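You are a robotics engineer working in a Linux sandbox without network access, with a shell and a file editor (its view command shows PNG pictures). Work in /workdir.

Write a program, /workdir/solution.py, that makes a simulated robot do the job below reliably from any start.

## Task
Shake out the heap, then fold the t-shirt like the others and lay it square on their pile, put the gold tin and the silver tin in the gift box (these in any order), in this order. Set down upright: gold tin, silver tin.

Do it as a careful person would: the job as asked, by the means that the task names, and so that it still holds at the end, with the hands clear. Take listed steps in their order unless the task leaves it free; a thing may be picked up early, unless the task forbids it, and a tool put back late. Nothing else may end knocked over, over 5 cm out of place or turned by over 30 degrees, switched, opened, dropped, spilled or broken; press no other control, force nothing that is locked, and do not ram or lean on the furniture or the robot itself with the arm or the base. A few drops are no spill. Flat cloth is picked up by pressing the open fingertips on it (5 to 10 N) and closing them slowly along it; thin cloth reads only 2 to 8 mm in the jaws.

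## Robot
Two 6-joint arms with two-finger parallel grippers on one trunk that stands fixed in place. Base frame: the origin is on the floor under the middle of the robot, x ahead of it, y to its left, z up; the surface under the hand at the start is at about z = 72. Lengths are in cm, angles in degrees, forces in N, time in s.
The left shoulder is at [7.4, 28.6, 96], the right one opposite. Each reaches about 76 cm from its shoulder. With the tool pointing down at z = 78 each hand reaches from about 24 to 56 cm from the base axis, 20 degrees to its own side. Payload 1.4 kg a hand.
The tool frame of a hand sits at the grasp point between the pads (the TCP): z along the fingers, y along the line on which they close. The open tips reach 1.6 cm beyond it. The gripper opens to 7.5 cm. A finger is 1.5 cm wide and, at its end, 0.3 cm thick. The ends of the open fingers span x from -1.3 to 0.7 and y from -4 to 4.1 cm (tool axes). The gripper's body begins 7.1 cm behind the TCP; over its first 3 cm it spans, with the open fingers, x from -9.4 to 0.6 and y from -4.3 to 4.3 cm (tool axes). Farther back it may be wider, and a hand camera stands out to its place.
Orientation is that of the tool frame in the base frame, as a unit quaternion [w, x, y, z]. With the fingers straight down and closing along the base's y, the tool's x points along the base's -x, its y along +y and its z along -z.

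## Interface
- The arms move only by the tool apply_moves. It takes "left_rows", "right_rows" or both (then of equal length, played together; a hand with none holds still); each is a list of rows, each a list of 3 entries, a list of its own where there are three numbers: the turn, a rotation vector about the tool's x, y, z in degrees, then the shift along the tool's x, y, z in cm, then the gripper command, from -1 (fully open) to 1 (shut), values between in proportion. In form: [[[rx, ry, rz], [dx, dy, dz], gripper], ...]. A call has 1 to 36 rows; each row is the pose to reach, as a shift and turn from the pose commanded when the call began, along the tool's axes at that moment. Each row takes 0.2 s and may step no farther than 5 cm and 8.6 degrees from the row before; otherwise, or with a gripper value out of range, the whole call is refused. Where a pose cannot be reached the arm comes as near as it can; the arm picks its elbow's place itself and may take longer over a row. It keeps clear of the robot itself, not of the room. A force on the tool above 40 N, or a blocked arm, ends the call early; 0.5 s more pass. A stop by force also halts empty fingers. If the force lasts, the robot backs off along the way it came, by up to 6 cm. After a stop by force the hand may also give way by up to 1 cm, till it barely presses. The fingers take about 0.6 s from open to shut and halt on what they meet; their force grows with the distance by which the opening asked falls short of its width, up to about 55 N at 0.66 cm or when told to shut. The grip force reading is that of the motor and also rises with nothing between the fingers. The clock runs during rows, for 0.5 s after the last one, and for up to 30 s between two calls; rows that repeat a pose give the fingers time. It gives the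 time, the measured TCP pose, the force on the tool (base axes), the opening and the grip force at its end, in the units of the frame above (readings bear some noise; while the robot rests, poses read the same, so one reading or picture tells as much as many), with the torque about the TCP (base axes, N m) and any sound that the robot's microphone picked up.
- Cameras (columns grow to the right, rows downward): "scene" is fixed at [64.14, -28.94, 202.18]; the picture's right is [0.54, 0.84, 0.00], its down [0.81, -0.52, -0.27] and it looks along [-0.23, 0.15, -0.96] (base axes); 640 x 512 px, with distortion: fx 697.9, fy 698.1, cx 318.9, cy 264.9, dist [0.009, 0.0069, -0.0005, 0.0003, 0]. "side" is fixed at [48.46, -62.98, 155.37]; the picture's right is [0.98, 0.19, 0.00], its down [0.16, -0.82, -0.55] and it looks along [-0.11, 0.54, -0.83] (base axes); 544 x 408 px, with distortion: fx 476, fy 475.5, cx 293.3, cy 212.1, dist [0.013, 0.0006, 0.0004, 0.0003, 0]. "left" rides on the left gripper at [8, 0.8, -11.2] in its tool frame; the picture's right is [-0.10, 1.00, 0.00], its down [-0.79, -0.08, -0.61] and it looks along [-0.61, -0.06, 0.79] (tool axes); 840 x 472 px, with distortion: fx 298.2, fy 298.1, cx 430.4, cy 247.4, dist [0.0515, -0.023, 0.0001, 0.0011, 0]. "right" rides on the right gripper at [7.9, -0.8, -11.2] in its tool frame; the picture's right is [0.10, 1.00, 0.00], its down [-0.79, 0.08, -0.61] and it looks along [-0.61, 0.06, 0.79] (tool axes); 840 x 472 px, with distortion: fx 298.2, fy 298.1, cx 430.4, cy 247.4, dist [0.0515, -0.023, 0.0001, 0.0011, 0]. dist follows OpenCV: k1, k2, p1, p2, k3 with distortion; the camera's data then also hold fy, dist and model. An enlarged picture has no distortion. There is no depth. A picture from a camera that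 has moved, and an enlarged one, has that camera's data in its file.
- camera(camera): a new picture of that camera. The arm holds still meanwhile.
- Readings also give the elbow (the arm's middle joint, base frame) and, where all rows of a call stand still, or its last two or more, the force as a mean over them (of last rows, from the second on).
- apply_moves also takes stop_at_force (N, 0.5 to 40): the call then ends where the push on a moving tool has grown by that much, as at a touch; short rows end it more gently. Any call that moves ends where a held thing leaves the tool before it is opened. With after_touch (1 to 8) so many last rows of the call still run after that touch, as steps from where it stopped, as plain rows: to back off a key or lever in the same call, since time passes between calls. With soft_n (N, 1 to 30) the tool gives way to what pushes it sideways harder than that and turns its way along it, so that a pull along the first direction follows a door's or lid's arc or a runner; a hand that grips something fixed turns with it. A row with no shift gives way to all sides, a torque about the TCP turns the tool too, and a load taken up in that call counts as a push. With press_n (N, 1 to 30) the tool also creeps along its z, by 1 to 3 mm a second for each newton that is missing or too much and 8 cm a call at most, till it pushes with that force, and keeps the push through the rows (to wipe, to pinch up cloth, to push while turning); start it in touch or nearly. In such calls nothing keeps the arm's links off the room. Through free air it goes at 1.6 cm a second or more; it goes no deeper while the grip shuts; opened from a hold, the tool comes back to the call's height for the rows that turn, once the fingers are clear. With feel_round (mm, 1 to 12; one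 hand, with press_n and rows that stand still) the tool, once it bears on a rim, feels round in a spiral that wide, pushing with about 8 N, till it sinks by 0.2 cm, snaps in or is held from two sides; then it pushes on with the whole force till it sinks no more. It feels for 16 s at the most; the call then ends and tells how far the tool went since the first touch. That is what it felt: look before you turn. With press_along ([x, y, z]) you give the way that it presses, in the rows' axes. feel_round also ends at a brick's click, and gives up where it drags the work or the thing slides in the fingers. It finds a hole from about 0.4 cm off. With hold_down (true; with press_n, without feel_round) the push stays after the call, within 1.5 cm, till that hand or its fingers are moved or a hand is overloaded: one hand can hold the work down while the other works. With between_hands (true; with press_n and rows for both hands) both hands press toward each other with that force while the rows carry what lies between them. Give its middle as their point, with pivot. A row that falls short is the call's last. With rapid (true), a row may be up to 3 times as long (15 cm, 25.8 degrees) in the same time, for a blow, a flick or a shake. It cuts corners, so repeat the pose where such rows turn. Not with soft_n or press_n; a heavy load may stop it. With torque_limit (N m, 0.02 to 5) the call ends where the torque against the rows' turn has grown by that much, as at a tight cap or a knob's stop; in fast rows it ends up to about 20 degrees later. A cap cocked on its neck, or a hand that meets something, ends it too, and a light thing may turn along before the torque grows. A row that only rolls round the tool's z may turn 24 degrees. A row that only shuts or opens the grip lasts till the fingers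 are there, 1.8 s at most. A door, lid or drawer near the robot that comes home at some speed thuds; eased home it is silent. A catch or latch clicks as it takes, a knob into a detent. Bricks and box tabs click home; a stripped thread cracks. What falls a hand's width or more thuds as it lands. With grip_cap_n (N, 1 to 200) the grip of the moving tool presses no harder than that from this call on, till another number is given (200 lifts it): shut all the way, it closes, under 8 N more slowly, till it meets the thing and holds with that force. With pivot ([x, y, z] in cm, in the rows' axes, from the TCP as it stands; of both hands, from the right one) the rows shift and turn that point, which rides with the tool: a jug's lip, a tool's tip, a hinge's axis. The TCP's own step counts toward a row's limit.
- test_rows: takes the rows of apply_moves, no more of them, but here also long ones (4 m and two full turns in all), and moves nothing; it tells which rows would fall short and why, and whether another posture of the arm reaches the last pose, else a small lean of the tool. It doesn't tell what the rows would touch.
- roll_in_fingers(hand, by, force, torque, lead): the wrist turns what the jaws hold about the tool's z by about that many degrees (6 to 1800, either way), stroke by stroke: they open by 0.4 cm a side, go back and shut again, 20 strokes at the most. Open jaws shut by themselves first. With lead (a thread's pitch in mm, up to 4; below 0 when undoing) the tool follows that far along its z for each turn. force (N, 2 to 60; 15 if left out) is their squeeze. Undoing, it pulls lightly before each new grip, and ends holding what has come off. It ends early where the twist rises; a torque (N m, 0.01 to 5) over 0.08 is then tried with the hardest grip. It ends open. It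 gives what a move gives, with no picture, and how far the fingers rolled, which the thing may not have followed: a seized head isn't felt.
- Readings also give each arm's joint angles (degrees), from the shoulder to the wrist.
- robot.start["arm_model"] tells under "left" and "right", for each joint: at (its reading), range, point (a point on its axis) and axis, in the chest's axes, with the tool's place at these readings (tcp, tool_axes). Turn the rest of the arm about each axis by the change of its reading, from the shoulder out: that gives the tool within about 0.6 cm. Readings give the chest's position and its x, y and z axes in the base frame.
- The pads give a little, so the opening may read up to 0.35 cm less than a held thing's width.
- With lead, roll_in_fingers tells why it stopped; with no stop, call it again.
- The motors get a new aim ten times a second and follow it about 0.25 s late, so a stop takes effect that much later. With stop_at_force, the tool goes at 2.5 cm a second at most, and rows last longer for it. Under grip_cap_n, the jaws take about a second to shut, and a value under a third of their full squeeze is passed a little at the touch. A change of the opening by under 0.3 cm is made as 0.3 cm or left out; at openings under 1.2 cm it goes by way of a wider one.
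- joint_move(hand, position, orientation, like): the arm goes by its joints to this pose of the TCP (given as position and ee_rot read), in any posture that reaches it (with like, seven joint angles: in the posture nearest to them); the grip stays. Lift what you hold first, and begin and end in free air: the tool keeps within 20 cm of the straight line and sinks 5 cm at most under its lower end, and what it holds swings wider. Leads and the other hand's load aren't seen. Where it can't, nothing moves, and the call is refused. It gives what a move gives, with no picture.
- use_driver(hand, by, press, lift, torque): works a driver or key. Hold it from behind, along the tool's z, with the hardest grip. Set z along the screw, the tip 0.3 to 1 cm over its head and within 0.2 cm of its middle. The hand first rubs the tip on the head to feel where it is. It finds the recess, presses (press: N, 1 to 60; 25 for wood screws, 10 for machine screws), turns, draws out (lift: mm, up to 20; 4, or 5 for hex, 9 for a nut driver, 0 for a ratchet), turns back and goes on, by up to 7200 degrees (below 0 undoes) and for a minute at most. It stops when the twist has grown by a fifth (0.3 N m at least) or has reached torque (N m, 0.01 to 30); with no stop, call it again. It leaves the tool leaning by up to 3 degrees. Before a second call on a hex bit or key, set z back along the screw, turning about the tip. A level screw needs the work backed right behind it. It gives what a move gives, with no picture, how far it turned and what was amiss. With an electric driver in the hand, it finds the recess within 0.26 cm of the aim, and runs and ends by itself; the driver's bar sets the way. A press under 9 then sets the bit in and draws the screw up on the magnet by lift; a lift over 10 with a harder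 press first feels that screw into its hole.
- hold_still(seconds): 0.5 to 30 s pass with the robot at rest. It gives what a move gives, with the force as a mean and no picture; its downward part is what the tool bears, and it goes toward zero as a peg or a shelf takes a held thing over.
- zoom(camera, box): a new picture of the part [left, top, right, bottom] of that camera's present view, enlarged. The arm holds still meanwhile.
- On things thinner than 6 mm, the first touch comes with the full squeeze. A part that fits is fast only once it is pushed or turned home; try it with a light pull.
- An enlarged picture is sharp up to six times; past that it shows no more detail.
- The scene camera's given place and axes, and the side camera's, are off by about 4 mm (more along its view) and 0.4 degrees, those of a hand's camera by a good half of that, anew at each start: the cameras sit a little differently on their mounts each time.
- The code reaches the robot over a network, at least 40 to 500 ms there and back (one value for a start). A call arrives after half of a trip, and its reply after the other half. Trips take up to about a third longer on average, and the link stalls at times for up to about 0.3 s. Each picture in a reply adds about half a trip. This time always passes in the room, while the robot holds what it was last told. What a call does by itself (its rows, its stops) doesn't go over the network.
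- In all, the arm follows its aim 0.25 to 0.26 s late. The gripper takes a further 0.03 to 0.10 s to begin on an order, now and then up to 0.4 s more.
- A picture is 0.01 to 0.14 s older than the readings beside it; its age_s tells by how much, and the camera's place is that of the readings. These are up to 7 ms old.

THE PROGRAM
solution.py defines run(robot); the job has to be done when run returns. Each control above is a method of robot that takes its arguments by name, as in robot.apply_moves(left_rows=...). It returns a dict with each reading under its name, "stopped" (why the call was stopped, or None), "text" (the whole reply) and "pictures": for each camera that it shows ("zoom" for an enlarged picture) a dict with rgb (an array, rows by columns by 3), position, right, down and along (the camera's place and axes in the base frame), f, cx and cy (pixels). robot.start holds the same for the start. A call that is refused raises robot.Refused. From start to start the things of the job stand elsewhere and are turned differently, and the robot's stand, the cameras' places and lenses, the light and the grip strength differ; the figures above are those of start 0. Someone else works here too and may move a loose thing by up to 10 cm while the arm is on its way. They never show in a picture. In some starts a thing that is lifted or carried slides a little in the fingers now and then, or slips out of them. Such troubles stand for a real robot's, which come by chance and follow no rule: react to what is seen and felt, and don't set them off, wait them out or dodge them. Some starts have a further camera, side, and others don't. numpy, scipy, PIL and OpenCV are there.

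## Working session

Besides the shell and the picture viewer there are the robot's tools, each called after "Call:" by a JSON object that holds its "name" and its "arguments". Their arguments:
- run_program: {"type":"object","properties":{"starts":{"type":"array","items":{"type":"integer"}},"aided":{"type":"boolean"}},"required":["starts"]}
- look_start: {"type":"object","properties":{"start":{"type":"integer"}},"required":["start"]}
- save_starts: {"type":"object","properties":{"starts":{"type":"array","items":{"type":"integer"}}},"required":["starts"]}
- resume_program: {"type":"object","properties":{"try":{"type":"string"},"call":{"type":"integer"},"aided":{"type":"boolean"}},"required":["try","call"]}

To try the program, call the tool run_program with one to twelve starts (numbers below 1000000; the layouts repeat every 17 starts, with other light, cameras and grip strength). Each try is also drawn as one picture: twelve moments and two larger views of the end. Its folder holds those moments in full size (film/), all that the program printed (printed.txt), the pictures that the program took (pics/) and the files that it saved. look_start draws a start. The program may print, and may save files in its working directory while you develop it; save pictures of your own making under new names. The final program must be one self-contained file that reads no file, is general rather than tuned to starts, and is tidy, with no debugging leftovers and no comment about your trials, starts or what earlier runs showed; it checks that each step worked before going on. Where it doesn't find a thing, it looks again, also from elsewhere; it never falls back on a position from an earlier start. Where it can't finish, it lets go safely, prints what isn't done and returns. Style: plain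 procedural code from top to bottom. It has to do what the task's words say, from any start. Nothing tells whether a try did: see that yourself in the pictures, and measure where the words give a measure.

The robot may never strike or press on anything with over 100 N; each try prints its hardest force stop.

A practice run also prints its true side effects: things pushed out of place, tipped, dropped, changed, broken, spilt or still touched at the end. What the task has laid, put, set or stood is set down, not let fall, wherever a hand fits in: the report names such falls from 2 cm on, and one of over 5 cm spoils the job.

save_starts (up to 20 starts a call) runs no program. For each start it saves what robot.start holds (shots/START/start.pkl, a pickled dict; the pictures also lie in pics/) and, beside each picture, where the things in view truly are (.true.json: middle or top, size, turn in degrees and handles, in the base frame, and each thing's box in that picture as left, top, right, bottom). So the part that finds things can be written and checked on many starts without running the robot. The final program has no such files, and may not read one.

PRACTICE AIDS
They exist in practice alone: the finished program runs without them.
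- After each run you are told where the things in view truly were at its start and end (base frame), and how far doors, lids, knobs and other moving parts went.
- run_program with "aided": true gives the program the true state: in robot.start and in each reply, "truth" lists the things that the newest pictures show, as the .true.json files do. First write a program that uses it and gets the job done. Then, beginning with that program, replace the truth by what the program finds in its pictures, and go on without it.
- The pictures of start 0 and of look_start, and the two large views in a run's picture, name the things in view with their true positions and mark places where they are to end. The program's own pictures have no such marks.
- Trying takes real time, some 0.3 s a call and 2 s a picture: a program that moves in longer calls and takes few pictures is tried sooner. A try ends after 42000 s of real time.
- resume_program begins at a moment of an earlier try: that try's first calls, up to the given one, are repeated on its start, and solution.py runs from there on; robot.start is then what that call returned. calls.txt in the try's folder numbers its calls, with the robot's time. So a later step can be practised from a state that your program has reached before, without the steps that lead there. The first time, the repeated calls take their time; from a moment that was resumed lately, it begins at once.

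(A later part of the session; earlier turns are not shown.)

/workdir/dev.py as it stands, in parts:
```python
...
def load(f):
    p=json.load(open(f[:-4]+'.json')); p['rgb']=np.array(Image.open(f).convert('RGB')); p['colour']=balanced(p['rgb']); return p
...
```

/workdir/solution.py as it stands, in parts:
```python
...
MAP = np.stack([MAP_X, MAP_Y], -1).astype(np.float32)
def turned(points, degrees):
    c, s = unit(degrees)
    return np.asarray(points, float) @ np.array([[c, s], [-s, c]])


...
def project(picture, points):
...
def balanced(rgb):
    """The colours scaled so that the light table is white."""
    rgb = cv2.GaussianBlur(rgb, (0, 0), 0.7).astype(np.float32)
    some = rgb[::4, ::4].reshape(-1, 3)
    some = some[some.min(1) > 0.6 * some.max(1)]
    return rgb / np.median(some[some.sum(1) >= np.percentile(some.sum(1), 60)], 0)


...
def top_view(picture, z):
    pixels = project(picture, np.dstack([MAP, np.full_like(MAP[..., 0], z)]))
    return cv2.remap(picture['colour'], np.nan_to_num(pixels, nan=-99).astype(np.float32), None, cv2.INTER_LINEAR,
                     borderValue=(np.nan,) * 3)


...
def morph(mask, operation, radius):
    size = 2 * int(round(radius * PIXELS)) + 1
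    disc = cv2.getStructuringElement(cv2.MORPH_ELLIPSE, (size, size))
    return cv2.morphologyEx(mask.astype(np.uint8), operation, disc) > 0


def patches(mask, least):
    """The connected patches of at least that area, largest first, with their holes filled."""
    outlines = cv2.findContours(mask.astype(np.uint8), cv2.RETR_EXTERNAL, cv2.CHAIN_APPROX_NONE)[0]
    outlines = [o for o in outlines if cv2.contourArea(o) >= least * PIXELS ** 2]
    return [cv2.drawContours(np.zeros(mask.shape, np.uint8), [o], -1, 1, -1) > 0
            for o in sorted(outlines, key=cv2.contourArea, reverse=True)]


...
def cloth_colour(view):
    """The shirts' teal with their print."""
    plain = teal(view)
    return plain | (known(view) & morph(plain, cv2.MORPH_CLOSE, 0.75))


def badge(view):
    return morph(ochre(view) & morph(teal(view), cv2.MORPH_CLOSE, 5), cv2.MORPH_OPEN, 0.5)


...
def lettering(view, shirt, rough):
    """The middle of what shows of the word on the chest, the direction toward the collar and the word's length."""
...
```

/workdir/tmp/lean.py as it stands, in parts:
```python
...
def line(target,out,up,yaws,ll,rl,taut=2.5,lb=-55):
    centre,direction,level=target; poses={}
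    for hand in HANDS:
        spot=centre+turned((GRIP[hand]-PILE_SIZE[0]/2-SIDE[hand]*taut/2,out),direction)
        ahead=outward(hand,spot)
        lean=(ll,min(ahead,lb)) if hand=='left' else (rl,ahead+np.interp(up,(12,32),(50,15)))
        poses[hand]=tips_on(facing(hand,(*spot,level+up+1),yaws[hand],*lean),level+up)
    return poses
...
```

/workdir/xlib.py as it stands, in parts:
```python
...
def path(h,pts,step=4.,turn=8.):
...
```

Call:
{"name": "run_program", "arguments": {"starts": [187,188,189,190,191,192,193,194,195,196,197,198]}}

```text
start 187: the program ran to its end; ended at 680 s after 320 calls; force stops 0; side effects: none; picture: runs/072_start187/film.png
truly, at the start (base frame, cm): teal promo t-shirt middle [53.8, -41.2, 75.5], its own corners (two of the hem, then the upper outer ends) [[59.9, -38.7, 72.1], [54.8, -43.4, 72.1], [43.0, -40.1, 72.1], [51.4, -37.2, 72.1]], the middle of its top edge [52.3, -39.0, 79.7], 17% lying open; gold tin middle [42.5, 0.9, 75.3], turned -113.0 degrees; gift box top [53.4, -7.9, 72.8], turned -113.0 degrees; silver tin middle [39.6, -5.9, 75.3], turned -113.0 degrees; barcode reader clear key middle [36.6, 23.8, 76.3], slid to -0.0 (shut 0.0, open 0.2); barcode reader power key middle [38.0, 26.2, 76.3], slid to -0.0 (shut 0.0, open 0.2); barcode reader middle [39.0, 24.0, 74.2], turned -30.0 degrees; gift tray middle [47.9, -5.5, 72.5], turned -113.0 degrees; gift box middle [53.4, -7.9, 74.9], turned -113.0 degrees
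truly, at the end (base frame, cm): teal promo t-shirt middle [49.2, -83.3, 80.0], its own corners (two of the hem, then the upper outer ends) [[57.6, -85.2, 79.0], [60.6, -91.4, 78.9], [49.7, -82.2, 80.4], [50.9, -87.6, 78.9]], the middle of its top edge [61.6, -84.9, 79.6], 27% lying open; gold tin middle [57.7, -4.0, 75.7], turned -120.0 degrees; gift box top [54.2, -5.0, 72.8], turned -97.0 degrees; silver tin middle [51.4, -6.9, 75.7], turned -106.0 degrees; barcode reader power key middle [38.0, 26.2, 76.3], slid to -0.0 (shut 0.0, open 0.2); barcode reader clear key middle [36.6, 23.8, 76.3], slid to -0.0 (shut 0.0, open 0.2); barcode reader middle [39.0, 24.0, 74.2], turned -30.0 degrees; strawberry wafer pack middle [57.0, 38.5, 73.1], turned -86.0 degrees
truly, parts that move: barcode reader clear key slides from 0 (shut) to 2 (open) mm: -0 at the start, -0 to -0 on the way, -0 at the end; barcode reader power key slides from 0 (shut) to 2 (open) mm: -0 at the start, -0 to -0 on the way, -0 at the end

start 188: the program ran to its end; ended at 1115 s after 629 calls; force stops 0; side effects: none; picture: runs/072_start188/film.png
truly, at the start (base frame, cm): teal promo t-shirt middle [45.2, -38.9, 75.5], its own corners (two of the hem, then the upper outer ends) [[39.1, -41.4, 72.1], [44.2, -36.6, 72.1], [56.0, -39.9, 72.1], [47.5, -42.8, 72.1]], the middle of its top edge [46.7, -41.1, 79.6], 17% lying open; gold tin middle [34.0, 5.5, 75.3], turned -102.0 degrees; gift box top [46.5, -1.0, 72.8], turned -102.0 degrees; silver tin middle [32.5, -1.8, 75.3], turned -102.0 degrees; gift tray middle [40.6, 0.3, 72.5], turned -102.0 degrees; gift box middle [46.5, -1.0, 74.9], turned -102.0 degrees; barcode reader clear key middle [31.6, 28.8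, 76.3], slid to -0.0 (shut 0.0, open 0.2); barcode reader middle [34.0, 29.0, 74.2], turned -30.0 degrees; barcode reader power key middle [33.0, 31.2, 76.3], slid to -0.0 (shut 0.0, open 0.2)
truly, at the end (base frame, cm): teal promo t-shirt middle [44.8, -72.3, 79.9], its own corners (two of the hem, then the upper outer ends) [[52.0, -74.7, 79.0], [57.8, -83.7, 77.9], [49.4, -70.1, 79.8], [45.2, -76.6, 78.9]], the middle of its top edge [57.1, -71.7, 80.2], 28% lying open; gold tin middle [49.5, 0.9, 75.7], turned -118.0 degrees; gift box top [46.6, -0.7, 72.8], turned -98.0 degrees; silver tin middle [43.5, -2.4, 75.7], turned -109.0 degrees; barcode reader power key middle [33.0, 31.2, 76.3], slid to -0.0 (shut 0.0, open 0.2); barcode reader clear key middle [31.6, 28.8, 76.3], slid to -0.0 (shut 0.0, open 0.2); barcode reader middle [34.0, 29.0, 74.2], turned -30.0 degrees; strawberry wafer pack middle [52.0, 43.5, 73.1], turned -86.0 degrees; folded teal t-shirt middle [45.5, -73.6, 77.8], turned -88.0 degrees; folded teal t-shirt middle [46.3, -72.8, 75.7], turned -87.0 degrees; folded teal t-shirt middle [45.6, -73.6, 73.6], turned -89.0 degrees; t-shirt board middle [45.5, -73.7, 72.3], turned -87.0 degrees
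truly, parts that move: barcode reader clear key slides from 0 (shut) to 2 (open) mm: -0 at the start, -0 to -0 on the way, -0 at the end; barcode reader power key slides from 0 (shut) to 2 (open) mm: -0 at the start, -0 to -0 on the way, -0 at the end; left full carton flap turns from 0 (shut) to 190 (open) degrees: 243 at the start, 243 to 243 on the way, 243 at the end

start 189: the program ran to its end; ended at 786 s after 362 calls; force stops 0; side effects: none; picture: runs/072_start189/film.png
truly, at the start (base frame, cm): teal promo t-shirt middle [46.3, -32.1, 75.6], its own corners (two of the hem, then the upper outer ends) [[45.9, -39.5, 72.2], [44.2, -30.9, 74.0], [56.4, -30.6, 72.1], [38.6, -37.5, 72.1]], the middle of its top edge [51.1, -22.8, 72.3], 17% lying open; gold tin middle [34.3, 10.2, 75.3], turned -102.0 degrees; gift box top [46.7, 3.7, 72.8], turned -102.0 degrees; silver tin middle [32.7, 3.0, 75.3], turned -102.0 degrees; gift tray middle [40.9, 5.0, 72.5], turned -102.0 degrees; gift box middle [46.7, 3.7, 74.9], turned -102.0 degrees; barcode reader clear key middle [31.6, 33.8, 76.3], slid to -0.0 (shut 0.0, open 0.2); barcode reader power key middle [33.0, 36.2, 76.3], slid to -0.0 (shut 0.0, open 0.2); barcode reader middle [34.0, 34.0, 74.2], turned -30.0 degrees
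truly, at the end (base frame, cm): teal promo t-shirt middle [47.7, -61.0, 80.0], its own corners (two of the hem, then the upper outer ends) [[58.0, -63.4, 79.0], [55.1, -70.8, 78.9], [53.8, -61.5, 79.4], [46.4, -63.8, 78.9]], the middle of its top edge [58.3, -67.2, 79.4], 29% lying open; gold tin middle [49.1, 1.5, 75.7], turned -69.0 degrees; gift box top [46.8, 3.6, 72.8], turned -101.0 degrees; silver tin middle [44.3, 5.8, 75.7], turned -87.0 degrees; barcode reader power key middle [33.0, 36.2, 76.3], slid to -0.0 (shut 0.0, open 0.2); barcode reader clear key middle [31.6, 33.8, 76.3], slid to -0.0 (shut 0.0, open 0.2); barcode reader middle [34.0, 34.0, 74.2], turned -30.0 degrees; folded teal t-shirt middle [48.6, -61.5, 77.8], turned -122.0 degrees; folded teal t-shirt middle [49.1, -60.8, 75.7], turned -121.0 degrees; folded teal t-shirt middle [48.5, -60.8, 73.6], turned -124.0 degrees; t-shirt board middle [47.4, -60.7, 72.3], turned -126.0 degrees; strawberry wafer pack middle [52.0, 48.5, 73.1], turned -86.0 degrees
truly, parts that move: barcode reader clear key slides from 0 (shut) to 2 (open) mm: -0 at the start, -0 to -0 on the way, -0 at the end; barcode reader power key slides from 0 (shut) to 2 (open) mm: -0 at the start, -0 to -0 on the way, -0 at the end

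start 190: the program ran to its end; ended at 1686 s after 828 calls; force stops 0; side effects: none; picture: runs/072_start190/film.png
truly, at the start (base frame, cm): teal promo t-shirt middle [45.2, -33.9, 75.5], its own corners (two of the hem, then the upper outer ends) [[39.1, -36.4, 72.1], [44.2, -31.6, 72.1], [56.0, -34.9, 72.1], [47.5, -37.8, 72.1]], the middle of its top edge [46.7, -36.1, 79.6], 17% lying open; gold tin middle [33.2, 9.6, 75.3], turned -88.0 degrees; gift box top [46.8, 6.4, 72.8], turned -88.0 degrees; silver tin middle [33.4, 2.2, 75.3], turned -88.0 degrees; barcode reader power key middle [33.0, 36.2, 76.3], slid to -0.0 (shut 0.0, open 0.2); barcode reader clear key middle [31.6, 33.8, 76.3], slid to -0.0 (shut 0.0, open 0.2); barcode reader middle [34.0, 34.0, 74.2], turned -30.0 degrees; strawberry wafer pack middle [52.0, 48.5, 73.1], turned -86.0 degrees; gift tray middle [40.8, 6.2, 72.5], turned -88.0 degrees; gift box middle [46.8, 6.4, 74.9], turned -88.0 degrees
truly, at the end (base frame, cm): teal promo t-shirt middle [39.9, -67.8, 79.8], its own corners (two of the hem, then the upper outer ends) [[52.1, -64.5, 79.0], [48.8, -72.9, 79.0], [44.8, -66.0, 79.3], [40.4, -70.8, 78.9]], the middle of its top edge [52.4, -68.8, 79.1], 30% lying open; gold tin middle [48.2, 5.1, 75.7], turned -62.0 degrees; gift box top [46.0, 6.7, 72.8], turned -89.0 degrees; silver tin middle [43.7, 8.3, 75.7], turned -74.0 degrees; barcode reader power key middle [33.0, 36.2, 76.3], slid to -0.0 (shut 0.0, open 0.2); barcode reader clear key middle [31.6, 33.8, 76.3], slid to -0.0 (shut 0.0, open 0.2); barcode reader middle [34.0, 34.0, 74.2], turned -30.0 degrees; folded teal t-shirt middle [40.4, -68.5, 77.8], turned -98.0 degrees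; folded teal t-shirt middle [40.7, -67.9, 75.7], turned -94.0 degrees; folded teal t-shirt middle [40.1, -68.7, 73.6], turned -97.0 degrees; t-shirt board middle [40.2, -68.1, 72.3], turned -95.0 degrees; strawberry wafer pack middle [52.0, 48.5, 73.1], turned -86.0 degrees
truly, parts that move: barcode reader power key slides from 0 (shut) to 2 (open) mm: -0 at the start, -0 to -0 on the way, -0 at the end; barcode reader clear key slides from 0 (shut) to 2 (open) mm: -0 at the start, -0 to -0 on the way, -0 at the end

start 191: the program ran to its end; ended at 1816 s after 949 calls; force stops 0; side effects: none; picture: runs/072_start191/film.png
truly, at the start (base frame, cm): teal promo t-shirt middle [48.8, -46.1, 75.5], its own corners (two of the hem, then the upper outer ends) [[54.9, -43.7, 72.1], [49.8, -48.4, 72.1], [38.0, -45.1, 72.1], [46.4, -42.2, 72.1]], the middle of its top edge [47.3, -44.0, 79.7], 17% lying open; gold tin middle [34.5, -4.6, 75.3], turned -98.0 degrees; gift box top [47.4, -10.1, 72.8], turned -98.0 degrees; silver tin middle [33.5, -11.9, 75.3], turned -98.0 degrees; barcode reader clear key middle [31.6, 18.8, 76.3], slid to -0.0 (shut 0.0, open 0.2); barcode reader power key middle [33.0, 21.2, 76.3], slid to -0.0 (shut 0.0, open 0.2); barcode reader middle [34.0, 19.0, 74.2], turned -30.0 degrees; gift tray middle [41.4, -9.3, 72.5], turned -98.0 degrees; gift box middle [47.4, -10.1, 74.9], turned -98.0 degrees
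truly, at the end (base frame, cm): teal promo t-shirt middle [45.5, -80.0, 80.3], its own corners (two of the hem, then the upper outer ends) [[51.7, -67.5, 79.0], [48.0, -79.6, 80.2], [43.1, -77.0, 79.4], [52.5, -78.6, 79.4]], the middle of its top edge [57.7, -78.0, 79.0], 28% lying open; gold tin middle [49.5, -6.2, 75.7], turned -110.0 degrees; gift box top [46.9, -7.8, 72.8], turned -96.0 degrees; silver tin middle [44.1, -9.7, 75.7], turned -106.0 degrees; barcode reader power key middle [31.7, 22.0, 76.3], slid to -0.0 (shut 0.0, open 0.2); barcode reader clear key middle [30.2, 19.7, 76.3], slid to -0.0 (shut 0.0, open 0.2); barcode reader middle [32.6, 19.7, 74.2], turned -34.0 degrees; strawberry wafer pack middle [52.0, 33.5, 73.1], turned -86.0 degrees; folded teal t-shirt middle [46.2, -80.3, 77.8], turned -72.0 degrees; folded teal t-shirt middle [46.5, -79.2, 75.7], turned -73.0 degrees
truly, parts that move: barcode reader clear key slides from 0 (shut) to 2 (open) mm: -0 at the start, -0 to -0 on the way, -0 at the end; barcode reader power key slides from 0 (shut) to 2 (open) mm: -0 at the start, -0 to -0 on the way, -0 at the end
Not done: folding the shirt onto the pile; the shirt does not lie neat on the pile.

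start 192: the program ran to its end; ended at 2329 s after 1262 calls; force stops 0; side effects: none; picture: runs/072_start192/film.png
truly, at the start (base frame, cm): teal promo t-shirt middle [50.2, -28.9, 75.5], its own corners (two of the hem, then the upper outer ends) [[44.1, -31.4, 72.1], [49.2, -26.6, 72.1], [61.0, -29.9, 72.1], [52.5, -32.8, 72.1]], the middle of its top edge [51.7, -31.1, 79.6], 17% lying open; gold tin middle [39.6, 11.5, 75.3], turned -79.0 degrees; gift box top [53.5, 10.4, 72.8], turned -79.0 degrees; silver tin middle [41.0, 4.3, 75.3], turned -79.0 degrees; barcode reader clear key middle [36.6, 38.8, 76.3], slid to -0.0 (shut 0.0, open 0.2); barcode reader power key middle [38.0, 41.2, 76.3], slid to -0.0 (shut 0.0, open 0.2); barcode reader middle [39.0, 39.0, 74.2], turned -30.0 degrees; strawberry wafer pack middle [57.0, 53.5, 73.1], turned -86.0 degrees; gift tray middle [47.6, 9.3, 72.5], turned -79.0 degrees; gift box middle [53.5, 10.4, 74.9], turned -79.0 degrees
truly, at the end (base frame, cm): teal promo t-shirt middle [50.5, -64.4, 80.1], its own corners (two of the hem, then the upper outer ends) [[60.4, -58.9, 79.0], [59.6, -64.7, 79.0], [53.5, -61.3, 80.1], [54.0, -66.6, 78.9]], the middle of its top edge [62.7, -64.7, 79.0], 27% lying open; gold tin middle [56.3, 9.9, 75.7], turned -59.0 degrees; gift box top [52.8, 11.3, 72.8], turned -76.0 degrees; silver tin middle [49.4, 12.6, 75.7], turned -64.0 degrees; barcode reader clear key middle [36.6, 38.8, 76.3], slid to -0.0 (shut 0.0, open 0.2); barcode reader power key middle [38.0, 41.2, 76.3], slid to -0.0 (shut 0.0, open 0.2); barcode reader middle [39.0, 39.0, 74.2], turned -30.0 degrees; folded teal t-shirt middle [51.7, -64.9, 77.8], turned -78.0 degrees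; folded teal t-shirt middle [52.2, -63.8, 75.7], turned -77.0 degrees; folded teal t-shirt middle [51.9, -64.5, 73.6], turned -79.0 degrees; t-shirt board middle [50.7, -66.0, 72.3], turned -77.0 degrees; strawberry wafer pack middle [57.0, 53.5, 73.1], turned -86.0 degrees
truly, parts that move: barcode reader clear key slides from 0 (shut) to 2 (open) mm: -0 at the start, -0 to -0 on the way, -0 at the end; barcode reader power key slides from 0 (shut) to 2 (open) mm: -0 at the start, -0 to -0 on the way, -0 at the end; left full carton flap turns from 0 (shut) to 190 (open) degrees: 243 at the start, 243 to 243 on the way, 243 at the end

start 193: the program ran to its end; ended at 670 s after 310 calls; force stops 0; side effects: gift tray was pushed out of place; picture: runs/072_start193/film.png
truly, at the start (base frame, cm): teal promo t-shirt middle [52.7, -37.9, 75.6], its own corners (two of the hem, then the upper outer ends) [[53.1, -30.6, 72.3], [54.8, -39.1, 74.0], [42.6, -39.5, 72.1], [60.4, -32.5, 72.1]], the middle of its top edge [47.9, -47.2, 72.3], 16% lying open; gold tin middle [36.8, 6.5, 75.3], turned -94.0 degrees; gift box top [50.0, 1.8, 72.8], turned -94.0 degrees; silver tin middle [36.3, -0.9, 75.3], turned -94.0 degrees; gift tray middle [44.1, 2.3, 72.5], turned -94.0 degrees; gift box middle [50.0, 1.8, 74.9], turned -94.0 degrees; barcode reader clear key middle [36.6, 28.8, 76.3], slid to -0.0 (shut 0.0, open 0.2); barcode reader middle [39.0, 29.0, 74.2], turned -30.0 degrees; barcode reader power key middle [38.0, 31.2, 76.3], slid to -0.0 (shut 0.0, open 0.2)
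truly, at the end (base frame, cm): teal promo t-shirt middle [50.7, -68.6, 80.0], its own corners (two of the hem, then the upper outer ends) [[62.6, -64.3, 79.0], [60.5, -68.0, 79.0], [54.0, -64.0, 79.7], [53.3, -71.0, 78.9]], the middle of its top edge [62.5, -68.0, 79.5], 27% lying open; gold tin middle [62.5, -0.7, 75.7], turned -71.0 degrees; gift box top [60.2, 1.3, 72.8], turned -100.0 degrees; silver tin middle [52.1, 3.1, 75.3], turned -84.0 degrees; barcode reader power key middle [38.0, 31.2, 76.3], slid to -0.0 (shut 0.0, open 0.2); barcode reader clear key middle [36.6, 28.8, 76.3], slid to -0.0 (shut 0.0, open 0.2); barcode reader middle [39.0, 29.0, 74.2], turned -30.0 degrees; folded teal t-shirt middle [51.9, -68.6, 77.8], turned -84.0 degrees; folded teal t-shirt middle [52.6, -67.4, 75.7], turned -83.0 degrees; strawberry wafer pack middle [57.0, 43.5, 73.1], turned -86.0 degrees; folded teal t-shirt middle [52.1, -68.3, 73.6], turned -85.0 degrees; t-shirt board middle [51.9, -68.6, 72.3], turned -84.0 degrees
truly, parts that move: barcode reader clear key slides from 0 (shut) to 2 (open) mm: -0 at the start, -0 to -0 on the way, -0 at the end; barcode reader power key slides from 0 (shut) to 2 (open) mm: -0 at the start, -0 to -0 on the way, -0 at the end
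Not done: putting the silver tin in the gift box; the silver tin was not set down in the box.

start 194: the program ran to its end; ended at 1849 s after 950 calls; force stops 0; side effects: none; picture: runs/072_start194/film.png
truly, at the start (base frame, cm): teal promo t-shirt middle [51.3, -42.1, 75.6], its own corners (two of the hem, then the upper outer ends) [[50.9, -49.5, 72.3], [49.2, -40.9, 74.0], [61.4, -40.6, 72.1], [43.6, -47.5, 72.1]], the middle of its top edge [56.1, -32.8, 72.3], 17% lying open; gold tin middle [41.4, -0.6, 75.3], turned -110.0 degrees; gift box top [52.9, -8.7, 72.8], turned -110.0 degrees; silver tin middle [38.9, -7.6, 75.3], turned -110.0 degrees; barcode reader power key middle [38.0, 26.2, 76.3], slid to -0.0 (shut 0.0, open 0.2); barcode reader clear key middle [36.6, 23.8, 76.3], slid to -0.0 (shut 0.0, open 0.2); barcode reader middle [39.0, 24.0, 74.2], turned -30.0 degrees; gift tray middle [47.2, -6.6, 72.5], turned -110.0 degrees; gift box middle [52.9, -8.7, 74.9], turned -110.0 degrees; strawberry wafer pack middle [57.0, 38.5, 73.1], turned -86.0 degrees
truly, at the end (base frame, cm): teal promo t-shirt middle [45.1, -19.7, 75.1], its own corners (two of the hem, then the upper outer ends) [[40.4, -23.7, 77.7], [37.5, -27.6, 72.8], [50.2, -14.9, 72.1], [42.7, -16.5, 74.8]], the middle of its top edge [41.0, -14.0, 73.8], 17% lying open; gold tin middle [52.6, -5.2, 75.7], turned -122.0 degrees; gift box top [50.7, -5.6, 72.8], turned -96.0 degrees; silver tin middle [48.4, -7.5, 75.7], turned -73.0 degrees; barcode reader power key middle [38.0, 26.2, 76.3], slid to -0.0 (shut 0.0, open 0.2); barcode reader clear key middle [36.6, 23.8, 76.3], slid to -0.0 (shut 0.0, open 0.2); barcode reader middle [39.0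, 24.0, 74.2], turned -30.0 degrees; strawberry wafer pack middle [57.0, 38.5, 73.1], turned -86.0 degrees; folded teal t-shirt middle [49.7, -78.7, 77.8], turned -98.0 degrees
truly, parts that move: barcode reader power key slides from 0 (shut) to 2 (open) mm: -0 at the start, -0 to -0 on the way, -0 at the end; barcode reader clear key slides from 0 (shut) to 2 (open) mm: -0 at the start, -0 to -0 on the way, -0 at the end
Not done: folding the shirt onto the pile; the fingers did not catch the cloth.
Not done: putting the tray back; the tray did not get to its place.

start 195: the program ran to its end; ended at 1246 s after 592 calls; force stops 0; side effects: none; picture: runs/072_start195/film.png
truly, at the start (base frame, cm): teal promo t-shirt middle [52.7, -47.9, 75.6], its own corners (two of the hem, then the upper outer ends) [[53.1, -40.6, 72.3], [54.8, -49.1, 74.0], [42.6, -49.5, 72.1], [60.4, -42.5, 72.1]], the middle of its top edge [47.9, -57.2, 72.3], 16% lying open; gold tin middle [37.7, -3.2, 75.3], turned -84.0 degrees; gift box top [51.5, -5.5, 72.8], turned -84.0 degrees; silver tin middle [38.5, -10.6, 75.3], turned -84.0 degrees; barcode reader power key middle [38.0, 21.2, 76.3], slid to -0.0 (shut 0.0, open 0.2); barcode reader clear key middle [36.6, 18.8, 76.3], slid to -0.0 (shut 0.0, open 0.2); barcode reader middle [39.0, 19.0, 74.2], turned -30.0 degrees; strawberry wafer pack middle [57.0, 33.5, 73.1], turned -86.0 degrees; gift tray middle [45.5, -6.1, 72.5], turned -84.0 degrees; gift box middle [51.5, -5.5, 74.9], turned -84.0 degrees
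truly, at the end (base frame, cm): teal promo t-shirt middle [48.4, -80.4, 80.1], its own corners (two of the hem, then the upper outer ends) [[61.1, -75.0, 77.9], [55.7, -80.3, 79.0], [51.8, -77.6, 79.5], [52.4, -83.6, 79.0]], the middle of its top edge [60.2, -85.1, 78.5], 28% lying open; gold tin middle [54.4, -5.2, 75.7], turned -100.0 degrees; gift box top [51.6, -6.8, 72.8], turned -89.0 degrees; silver tin middle [48.6, -8.3, 75.7], turned -92.0 degrees; barcode reader power key middle [38.0, 21.2, 76.3], slid to -0.0 (shut 0.0, open 0.2); barcode reader clear key middle [36.6, 18.8, 76.3], slid to -0.0 (shut 0.0, open 0.2); barcode reader middle [39.0, 19.0, 74.2], turned -30.0 degrees; strawberry wafer pack middle [57.0, 33.5, 73.1], turned -86.0 degrees; folded teal t-shirt middle [48.1, -81.4, 77.8], turned -97.0 degrees
truly, parts that move: barcode reader power key slides from 0 (shut) to 2 (open) mm: -0 at the start, -0 to -0 on the way, -0 at the end; barcode reader clear key slides from 0 (shut) to 2 (open) mm: -0 at the start, -0 to -0 on the way, -0 at the end

start 196: the program ran to its end; ended at 683 s after 323 calls; force stops 0; side effects: none; picture: runs/072_start196/film.png
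truly, at the start (base frame, cm): teal promo t-shirt middle [40.2, -33.9, 75.5], its own corners (two of the hem, then the upper outer ends) [[34.1, -36.4, 72.1], [39.2, -31.6, 72.1], [51.0, -34.9, 72.1], [42.5, -37.8, 72.1]], the middle of its top edge [41.7, -36.1, 79.6], 17% lying open; gold tin middle [27.5, 11.6, 75.3], turned -81.0 degrees; gift box top [41.5, 10.0, 72.8], turned -81.0 degrees; silver tin middle [28.7, 4.3, 75.3], turned -81.0 degrees; gift tray middle [35.5, 9.1, 72.5], turned -81.0 degrees; gift box middle [41.5, 10.0, 74.9], turned -81.0 degrees; barcode reader clear key middle [26.6, 33.8, 76.3], slid to -0.0 (shut 0.0, open 0.2); barcode reader middle [29.0, 34.0, 74.2], turned -30.0 degrees; barcode reader power key middle [28.0, 36.2, 76.3], slid to -0.0 (shut 0.0, open 0.2)
truly, at the end (base frame, cm): teal promo t-shirt middle [42.5, -68.3, 80.3], its own corners (two of the hem, then the upper outer ends) [[56.2, -67.7, 79.0], [50.4, -72.0, 79.3], [45.2, -66.1, 79.6], [43.7, -73.0, 78.9]], the middle of its top edge [53.1, -74.2, 78.9], 26% lying open; gold tin middle [43.3, 8.9, 75.7], turned -60.0 degrees; gift box top [40.8, 10.6, 72.8], turned -80.0 degrees; silver tin middle [38.3, 11.9, 75.7], turned -61.0 degrees; barcode reader power key middle [28.0, 36.2, 76.3], slid to -0.0 (shut 0.0, open 0.2); barcode reader clear key middle [26.6, 33.8, 76.3], slid to -0.0 (shut 0.0, open 0.2); barcode reader middle [29.0, 34.0, 74.2], turned -30.0 degrees; folded teal t-shirt middle [42.7, -69.1, 77.8], turned -116.0 degrees; strawberry wafer pack middle [47.0, 48.5, 73.1], turned -86.0 degrees; folded teal t-shirt middle [43.2, -68.6, 75.7], turned -115.0 degrees; folded teal t-shirt middle [42.5, -68.7, 73.6], turned -118.0 degrees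; t-shirt board middle [42.4, -69.0, 72.3], turned -117.0 degrees; gift box middle [40.8, 10.6, 74.9], turned -80.0 degrees; gift tray middle [34.9, 9.6, 72.5], turned -81.0 degrees
truly, parts that move: barcode reader clear key slides from 0 (shut) to 2 (open) mm: -0 at the start, -0 to -0 on the way, -0 at the end; barcode reader power key slides from 0 (shut) to 2 (open) mm: -0 at the start, -0 to -0 on the way, -0 at the end; cardboard liner flap turns from 0 (shut) to 93 (open) degrees: 93 at the start, 93 to 93 on the way, 93 at the end

start 197: the program ran to its end; ended at 677 s after 370 calls; force stops 0; side effects: none; picture: runs/072_start197/film.png
truly, at the start (base frame, cm): teal promo t-shirt middle [52.7, -37.9, 75.6], its own corners (two of the hem, then the upper outer ends) [[53.1, -30.6, 72.3], [54.8, -39.1, 74.0], [42.6, -39.5, 72.1], [60.4, -32.5, 72.1]], the middle of its top edge [47.9, -47.2, 72.3], 16% lying open; gold tin middle [37.2, 4.4, 75.3], turned -83.0 degrees; gift box top [51.1, 2.5, 72.8], turned -83.0 degrees; silver tin middle [38.1, -2.9, 75.3], turned -83.0 degrees; barcode reader power key middle [38.0, 31.2, 76.3], slid to -0.0 (shut 0.0, open 0.2); barcode reader clear key middle [36.6, 28.8, 76.3], slid to -0.0 (shut 0.0, open 0.2); barcode reader middle [39.0, 29.0, 74.2], turned -30.0 degrees; strawberry wafer pack middle [57.0, 43.5, 73.1], turned -86.0 degrees; gift tray middle [45.1, 1.7, 72.5], turned -83.0 degrees
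truly, at the end (base frame, cm): teal promo t-shirt middle [47.4, -68.6, 80.2], its own corners (two of the hem, then the upper outer ends) [[57.0, -69.5, 79.0], [58.6, -73.4, 79.0], [49.8, -65.0, 80.0], [48.2, -70.8, 78.9]], the middle of its top edge [59.4, -69.9, 79.3], 25% lying open; gold tin middle [52.9, 1.0, 75.7], turned -64.0 degrees; gift box top [50.5, 2.5, 72.8], turned -82.0 degrees; silver tin middle [48.1, 4.1, 75.7], turned -68.0 degrees; barcode reader middle [39.0, 29.0, 74.2], turned -30.0 degrees; folded teal t-shirt middle [49.1, -69.3, 77.8], turned -91.0 degrees; folded teal t-shirt middle [49.7, -68.7, 75.7], turned -90.0 degrees; folded teal t-shirt middle [49.0, -69.6, 73.6], turned -92.0 degrees; t-shirt board middle [48.5, -69.7, 72.3], turned -91.0 degrees
truly, parts that move: barcode reader power key slides from 0 (shut) to 2 (open) mm: -0 at the start, -0 to -0 on the way, -0 at the end; barcode reader clear key slides from 0 (shut) to 2 (open) mm: -0 at the start, -0 to -0 on the way, -0 at the end

start 198: the program ran to its end; ended at 637 s after 349 calls; force stops 0; side effects: none; picture: runs/072_start198/film.png
truly, at the start (base frame, cm): teal promo t-shirt middle [56.3, -47.1, 75.6], its own corners (two of the hem, then the upper outer ends) [[55.9, -54.5, 72.3], [54.2, -45.9, 74.0], [66.4, -45.6, 72.1], [48.6, -52.5, 72.1]], the middle of its top edge [61.1, -37.8, 72.3], 17% lying open; gold tin middle [42.8, -5.8, 75.3], turned -90.0 degrees; gift box top [56.3, -9.4, 72.8], turned -90.0 degrees; silver tin middle [42.8, -13.2, 75.3], turned -90.0 degrees; barcode reader clear key middle [41.6, 18.8, 76.3], slid to -0.0 (shut 0.0, open 0.2); barcode reader power key middle [43.0, 21.2, 76.3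], slid to -0.0 (shut 0.0, open 0.2); barcode reader middle [44.0, 19.0, 74.2], turned -30.0 degrees; gift tray middle [50.3, -9.5, 72.5], turned -90.0 degrees; gift box middle [56.3, -9.4, 74.9], turned -90.0 degrees
truly, at the end (base frame, cm): teal promo t-shirt middle [59.3, -74.5, 80.1], its own corners (two of the hem, then the upper outer ends) [[70.7, -68.9, 74.8], [69.2, -75.5, 78.9], [58.8, -71.8, 79.9], [64.5, -77.4, 78.9]], the middle of its top edge [70.3, -73.7, 80.3], 25% lying open; gold tin middle [59.6, -7.6, 75.7], turned -101.0 degrees; gift box top [56.5, -8.3, 72.8], turned -90.0 degrees; silver tin middle [53.6, -9.7, 75.7], turned -93.0 degrees; barcode reader power key middle [43.0, 21.2, 76.3], slid to -0.0 (shut 0.0, open 0.2); barcode reader clear key middle [41.6, 18.8, 76.3], slid to -0.0 (shut 0.0, open 0.2); barcode reader middle [44.0, 19.0, 74.2], turned -30.0 degrees
truly, parts that move: barcode reader clear key slides from 0 (shut) to 2 (open) mm: -0 at the start, -0 to -0 on the way, -0 at the end; barcode reader power key slides from 0 (shut) to 2 (open) mm: -0 at the start, -0 to -0 on the way, -0 at the end
```

```bash
cd /workdir; cmp solution.py old/solution_071.py && echo same; ls runs/072_start193 runs/072_start193/film; ls runs/072_start193/pics | grep png | tail -40; tail -90 runs/072_start193/calls.txt | cut -c1-120
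```

```text
same
runs/072_start193:
calls.txt
film
film.png
pics
printed.txt
solution.py

runs/072_start193/film:
00_0s.png
01_47s.png
02_84s.png
03_134s.png
04_194s.png
05_294s.png
06_409s.png
07_493s.png
08_519s.png
09_576s.png
10_622s.png
11_670s.png
211_scene.png
213_right.png
216_right.png
219_right.png
223_right.png
227_right.png
230_right.png
234_right.png
237_right.png
241_right.png
245_right.png
248_right.png
251_right.png
256_right.png
259_left.png
270_scene.png
271_scene.png
274_left.png
278_left.png
284_scene.png
285_scene.png
286_scene.png
289_left.png
293_left.png
299_scene.png
300_scene.png
303_left.png
308_scene.png
309_scene.png
312_left.png
317_scene.png
318_scene.png
321_left.png
326_scene.png
327_scene.png
330_left.png
335_scene.png
336_scene.png
339_left.png
344_scene.png
221 458.1 s apply_moves
222 458.4 s camera
223 460.9 s apply_moves
224 465.6 s apply_moves
225 465.9 s camera
226 468.3 s apply_moves
227 469.9 s apply_moves
228 470.9 s apply_moves
229 475.0 s apply_moves
230 483.0 s apply_moves
231 484.4 s apply_moves
232 486.1 s apply_moves
233 487.9 s apply_moves
234 492.5 s apply_moves
235 492.8 s camera
236 493.6 s camera
237 494.4 s test_rows
238 498.0 s apply_moves
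239 498.3 s camera
240 500.1 s apply_moves
241 503.0 s apply_moves
242 505.8 s apply_moves
243 506.1 s camera
244 507.4 s apply_moves
245 509.4 s apply_moves
246 510.6 s apply_moves
247 512.4 s apply_moves
248 516.2 s apply_moves
249 516.5 s camera
250 518.1 s camera
251 518.9 s camera
252 519.8 s test_rows
253 523.2 s apply_moves
254 523.5 s camera
255 525.6 s apply_moves
256 528.3 s apply_moves
257 530.8 s apply_moves
258 531.2 s camera
259 532.7 s apply_moves
260 534.7 s apply_moves
261 535.7 s apply_moves
262 537.3 s apply_moves
263 540.9 s apply_moves
264 541.2 s camera
265 552.3 s camera
266 553.1 s test_rows
267 556.5 s apply_moves
268 556.8 s camera
269 558.9 s apply_moves
270 559.9 s apply_moves
271 561.5 s apply_moves
272 565.1 s apply_moves
273 565.4 s camera
274 576.4 s camera
275 577.1 s test_rows
276 580.5 s apply_moves
277 580.8 s camera
278 582.9 s apply_moves
279 583.9 s apply_moves
280 585.5 s apply_moves
281 589.1 s apply_moves
282 589.5 s camera
283 599.8 s camera
284 600.6 s test_rows
285 604.0 s apply_moves
286 604.3 s camera
287 606.4 s apply_moves
288 607.4 s apply_moves
289 609.0 s apply_moves
290 612.7 s apply_moves
291 613.0 s camera
292 622.5 s camera
293 623.3 s test_rows
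294 626.7 s apply_moves
295 627.0 s camera
296 629.1 s apply_moves
297 630.1 s apply_moves
298 631.7 s apply_moves
299 635.3 s apply_moves
300 635.6 s camera
301 645.1 s camera
302 645.9 s test_rows
303 649.3 s apply_moves
304 649.7 s camera
305 651.8 s apply_moves
306 652.8 s apply_moves
307 654.4 s apply_moves
308 658.0 s apply_moves
309 658.3 s camera
310 669.4 s apply_moves
```

View /workdir/runs/072_start193/film.png

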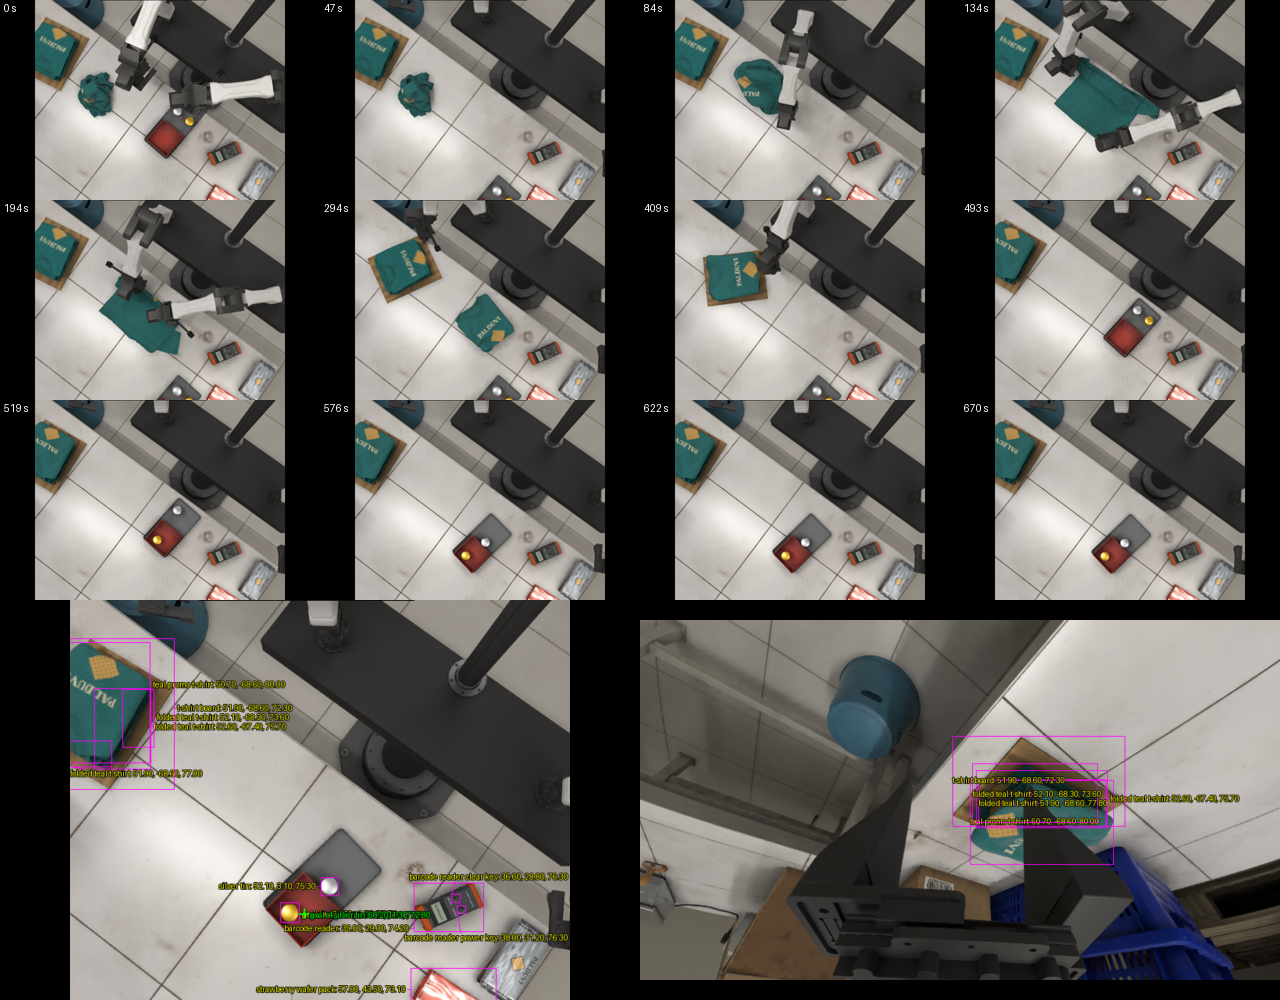

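```bash
cd /workdir && python3 - <<'E'
import cv2,json,numpy as np
d='runs/072_start193/pics/'
names=['278_left','286_scene','289_left','293_left','299_scene','303_left']
ims=[]
for n in names:
    im=cv2.imread(d+n+'.png'); j=json.load(open(d+n+'.json'))
    print(n,np.round(j['position'],1),np.round(j['along'],2))
    if 'scene' in n: im=im[200:480,100:600]
    im=cv2.resize(im,(700,393)); cv2.putText(im,n,(5,20),0,0.7,(0,255,255),2); ims.append(im)
cv2.imwrite('tmp/m193.png',np.vstack([np.hstack(ims[i:i+2]) for i in (0,2,4)]))
E
```

```text
278_left [41.1  5.8 90.1] [ 0.7  -0.55 -0.46]
286_scene [ 49.   -2.4 207.1] [-0.09 -0.07 -0.99]
289_left [29.6  5.5 92.4] [ 0.5  -0.59 -0.63]
293_left [37.5  8.1 92.5] [ 0.59 -0.47 -0.66]
299_scene [ 49.   -2.4 207.1] [-0.09 -0.07 -0.99]
303_left [39.5  5.4 88.7] [ 0.91 -0.24 -0.35]
```

View /workdir/tmp/m193.png

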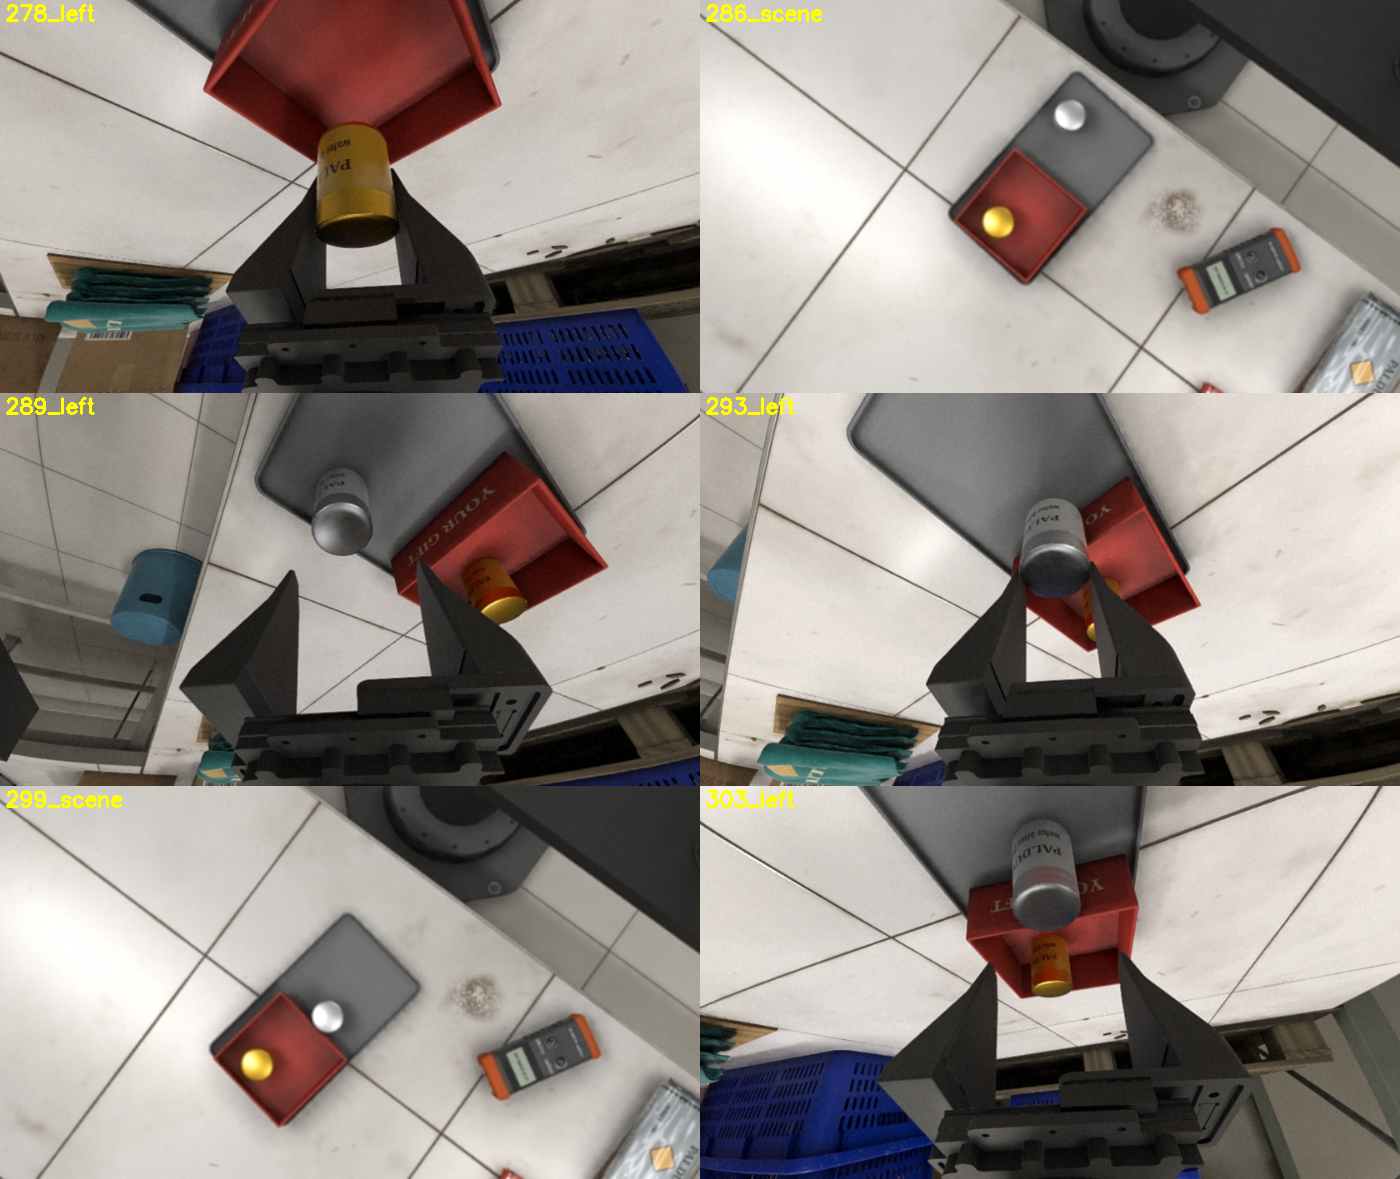

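```bash
cd /workdir && cat > tmp/laid72.py <<'E'
import sys,glob,os,json,cv2,numpy as np
sys.path.insert(0,'/workdir')
import solution as S
def load(p):
    j=json.load(open(p[:-4]+'.json')); j['rgb']=cv2.imread(p)[...,::-1].copy(); j['colour']=S.balanced(j['rgb']); return j
tiles=[];close=[]
for s in range(187,199):
    ps=sorted(glob.glob(f'runs/072_start{s}/pics/*.png'),key=lambda p:int(os.path.basename(p).split('_')[0]))
    cam=[os.path.basename(p)[:-4].split('_')[1] for p in ps]
    last=max(i for i in range(len(ps)-4) if cam[i:i+4]==['right']*4)+3
    k=max(i for i in range(last) if cam[i]=='scene')
    pic=load(ps[k]); v=S.top_view(pic,80.3)
    f=S.patches(S.morph(S.cloth_colour(v)|S.badge(v),cv2.MORPH_CLOSE,.5),60)
    c=S.MAP[f[0]].mean(0)
    ch,up,l=S.lettering(v,f[0],-75)
    g=np.arange(-18,18,1/11.); a,b=np.meshgrid(-g,-g,indexing='ij')
    pts=c+S.turned(np.dstack([a,b]),up)
    px=S.project(pic,np.dstack([pts,np.full(a.shape,80.3)])).astype(np.float32)
    im=cv2.remap(pic['rgb'][...,::-1].copy(),px,None,cv2.INTER_CUBIC)
    im=np.uint8(255*(im/255.)**0.7)
    cv2.putText(im,f'{s} {os.path.basename(ps[k])}',(5,18),0,.55,(0,0,255),2)
    for t in range(0,im.shape[0],22): cv2.line(im,(t,im.shape[0]-6),(t,im.shape[0]),(0,0,255),1); cv2.line(im,(0,t),(6,t),(0,0,255),1)
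    tiles.append(im)
    im=cv2.imread(ps[last])[20:360,170:690]; im=np.uint8(255*(im/255.)**0.7); cv2.putText(im,str(s),(5,18),0,.6,(0,0,255),2); close.append(im)
cv2.imwrite('tmp/l72.png',np.vstack([np.hstack(tiles[i:i+4]) for i in (0,4,8)]))
cv2.imwrite('tmp/c72.png',np.vstack([np.hstack(close[i:i+3]) for i in (0,3,6,9)]))
E
python3 tmp/laid72.py
```

```text
(no output)
```

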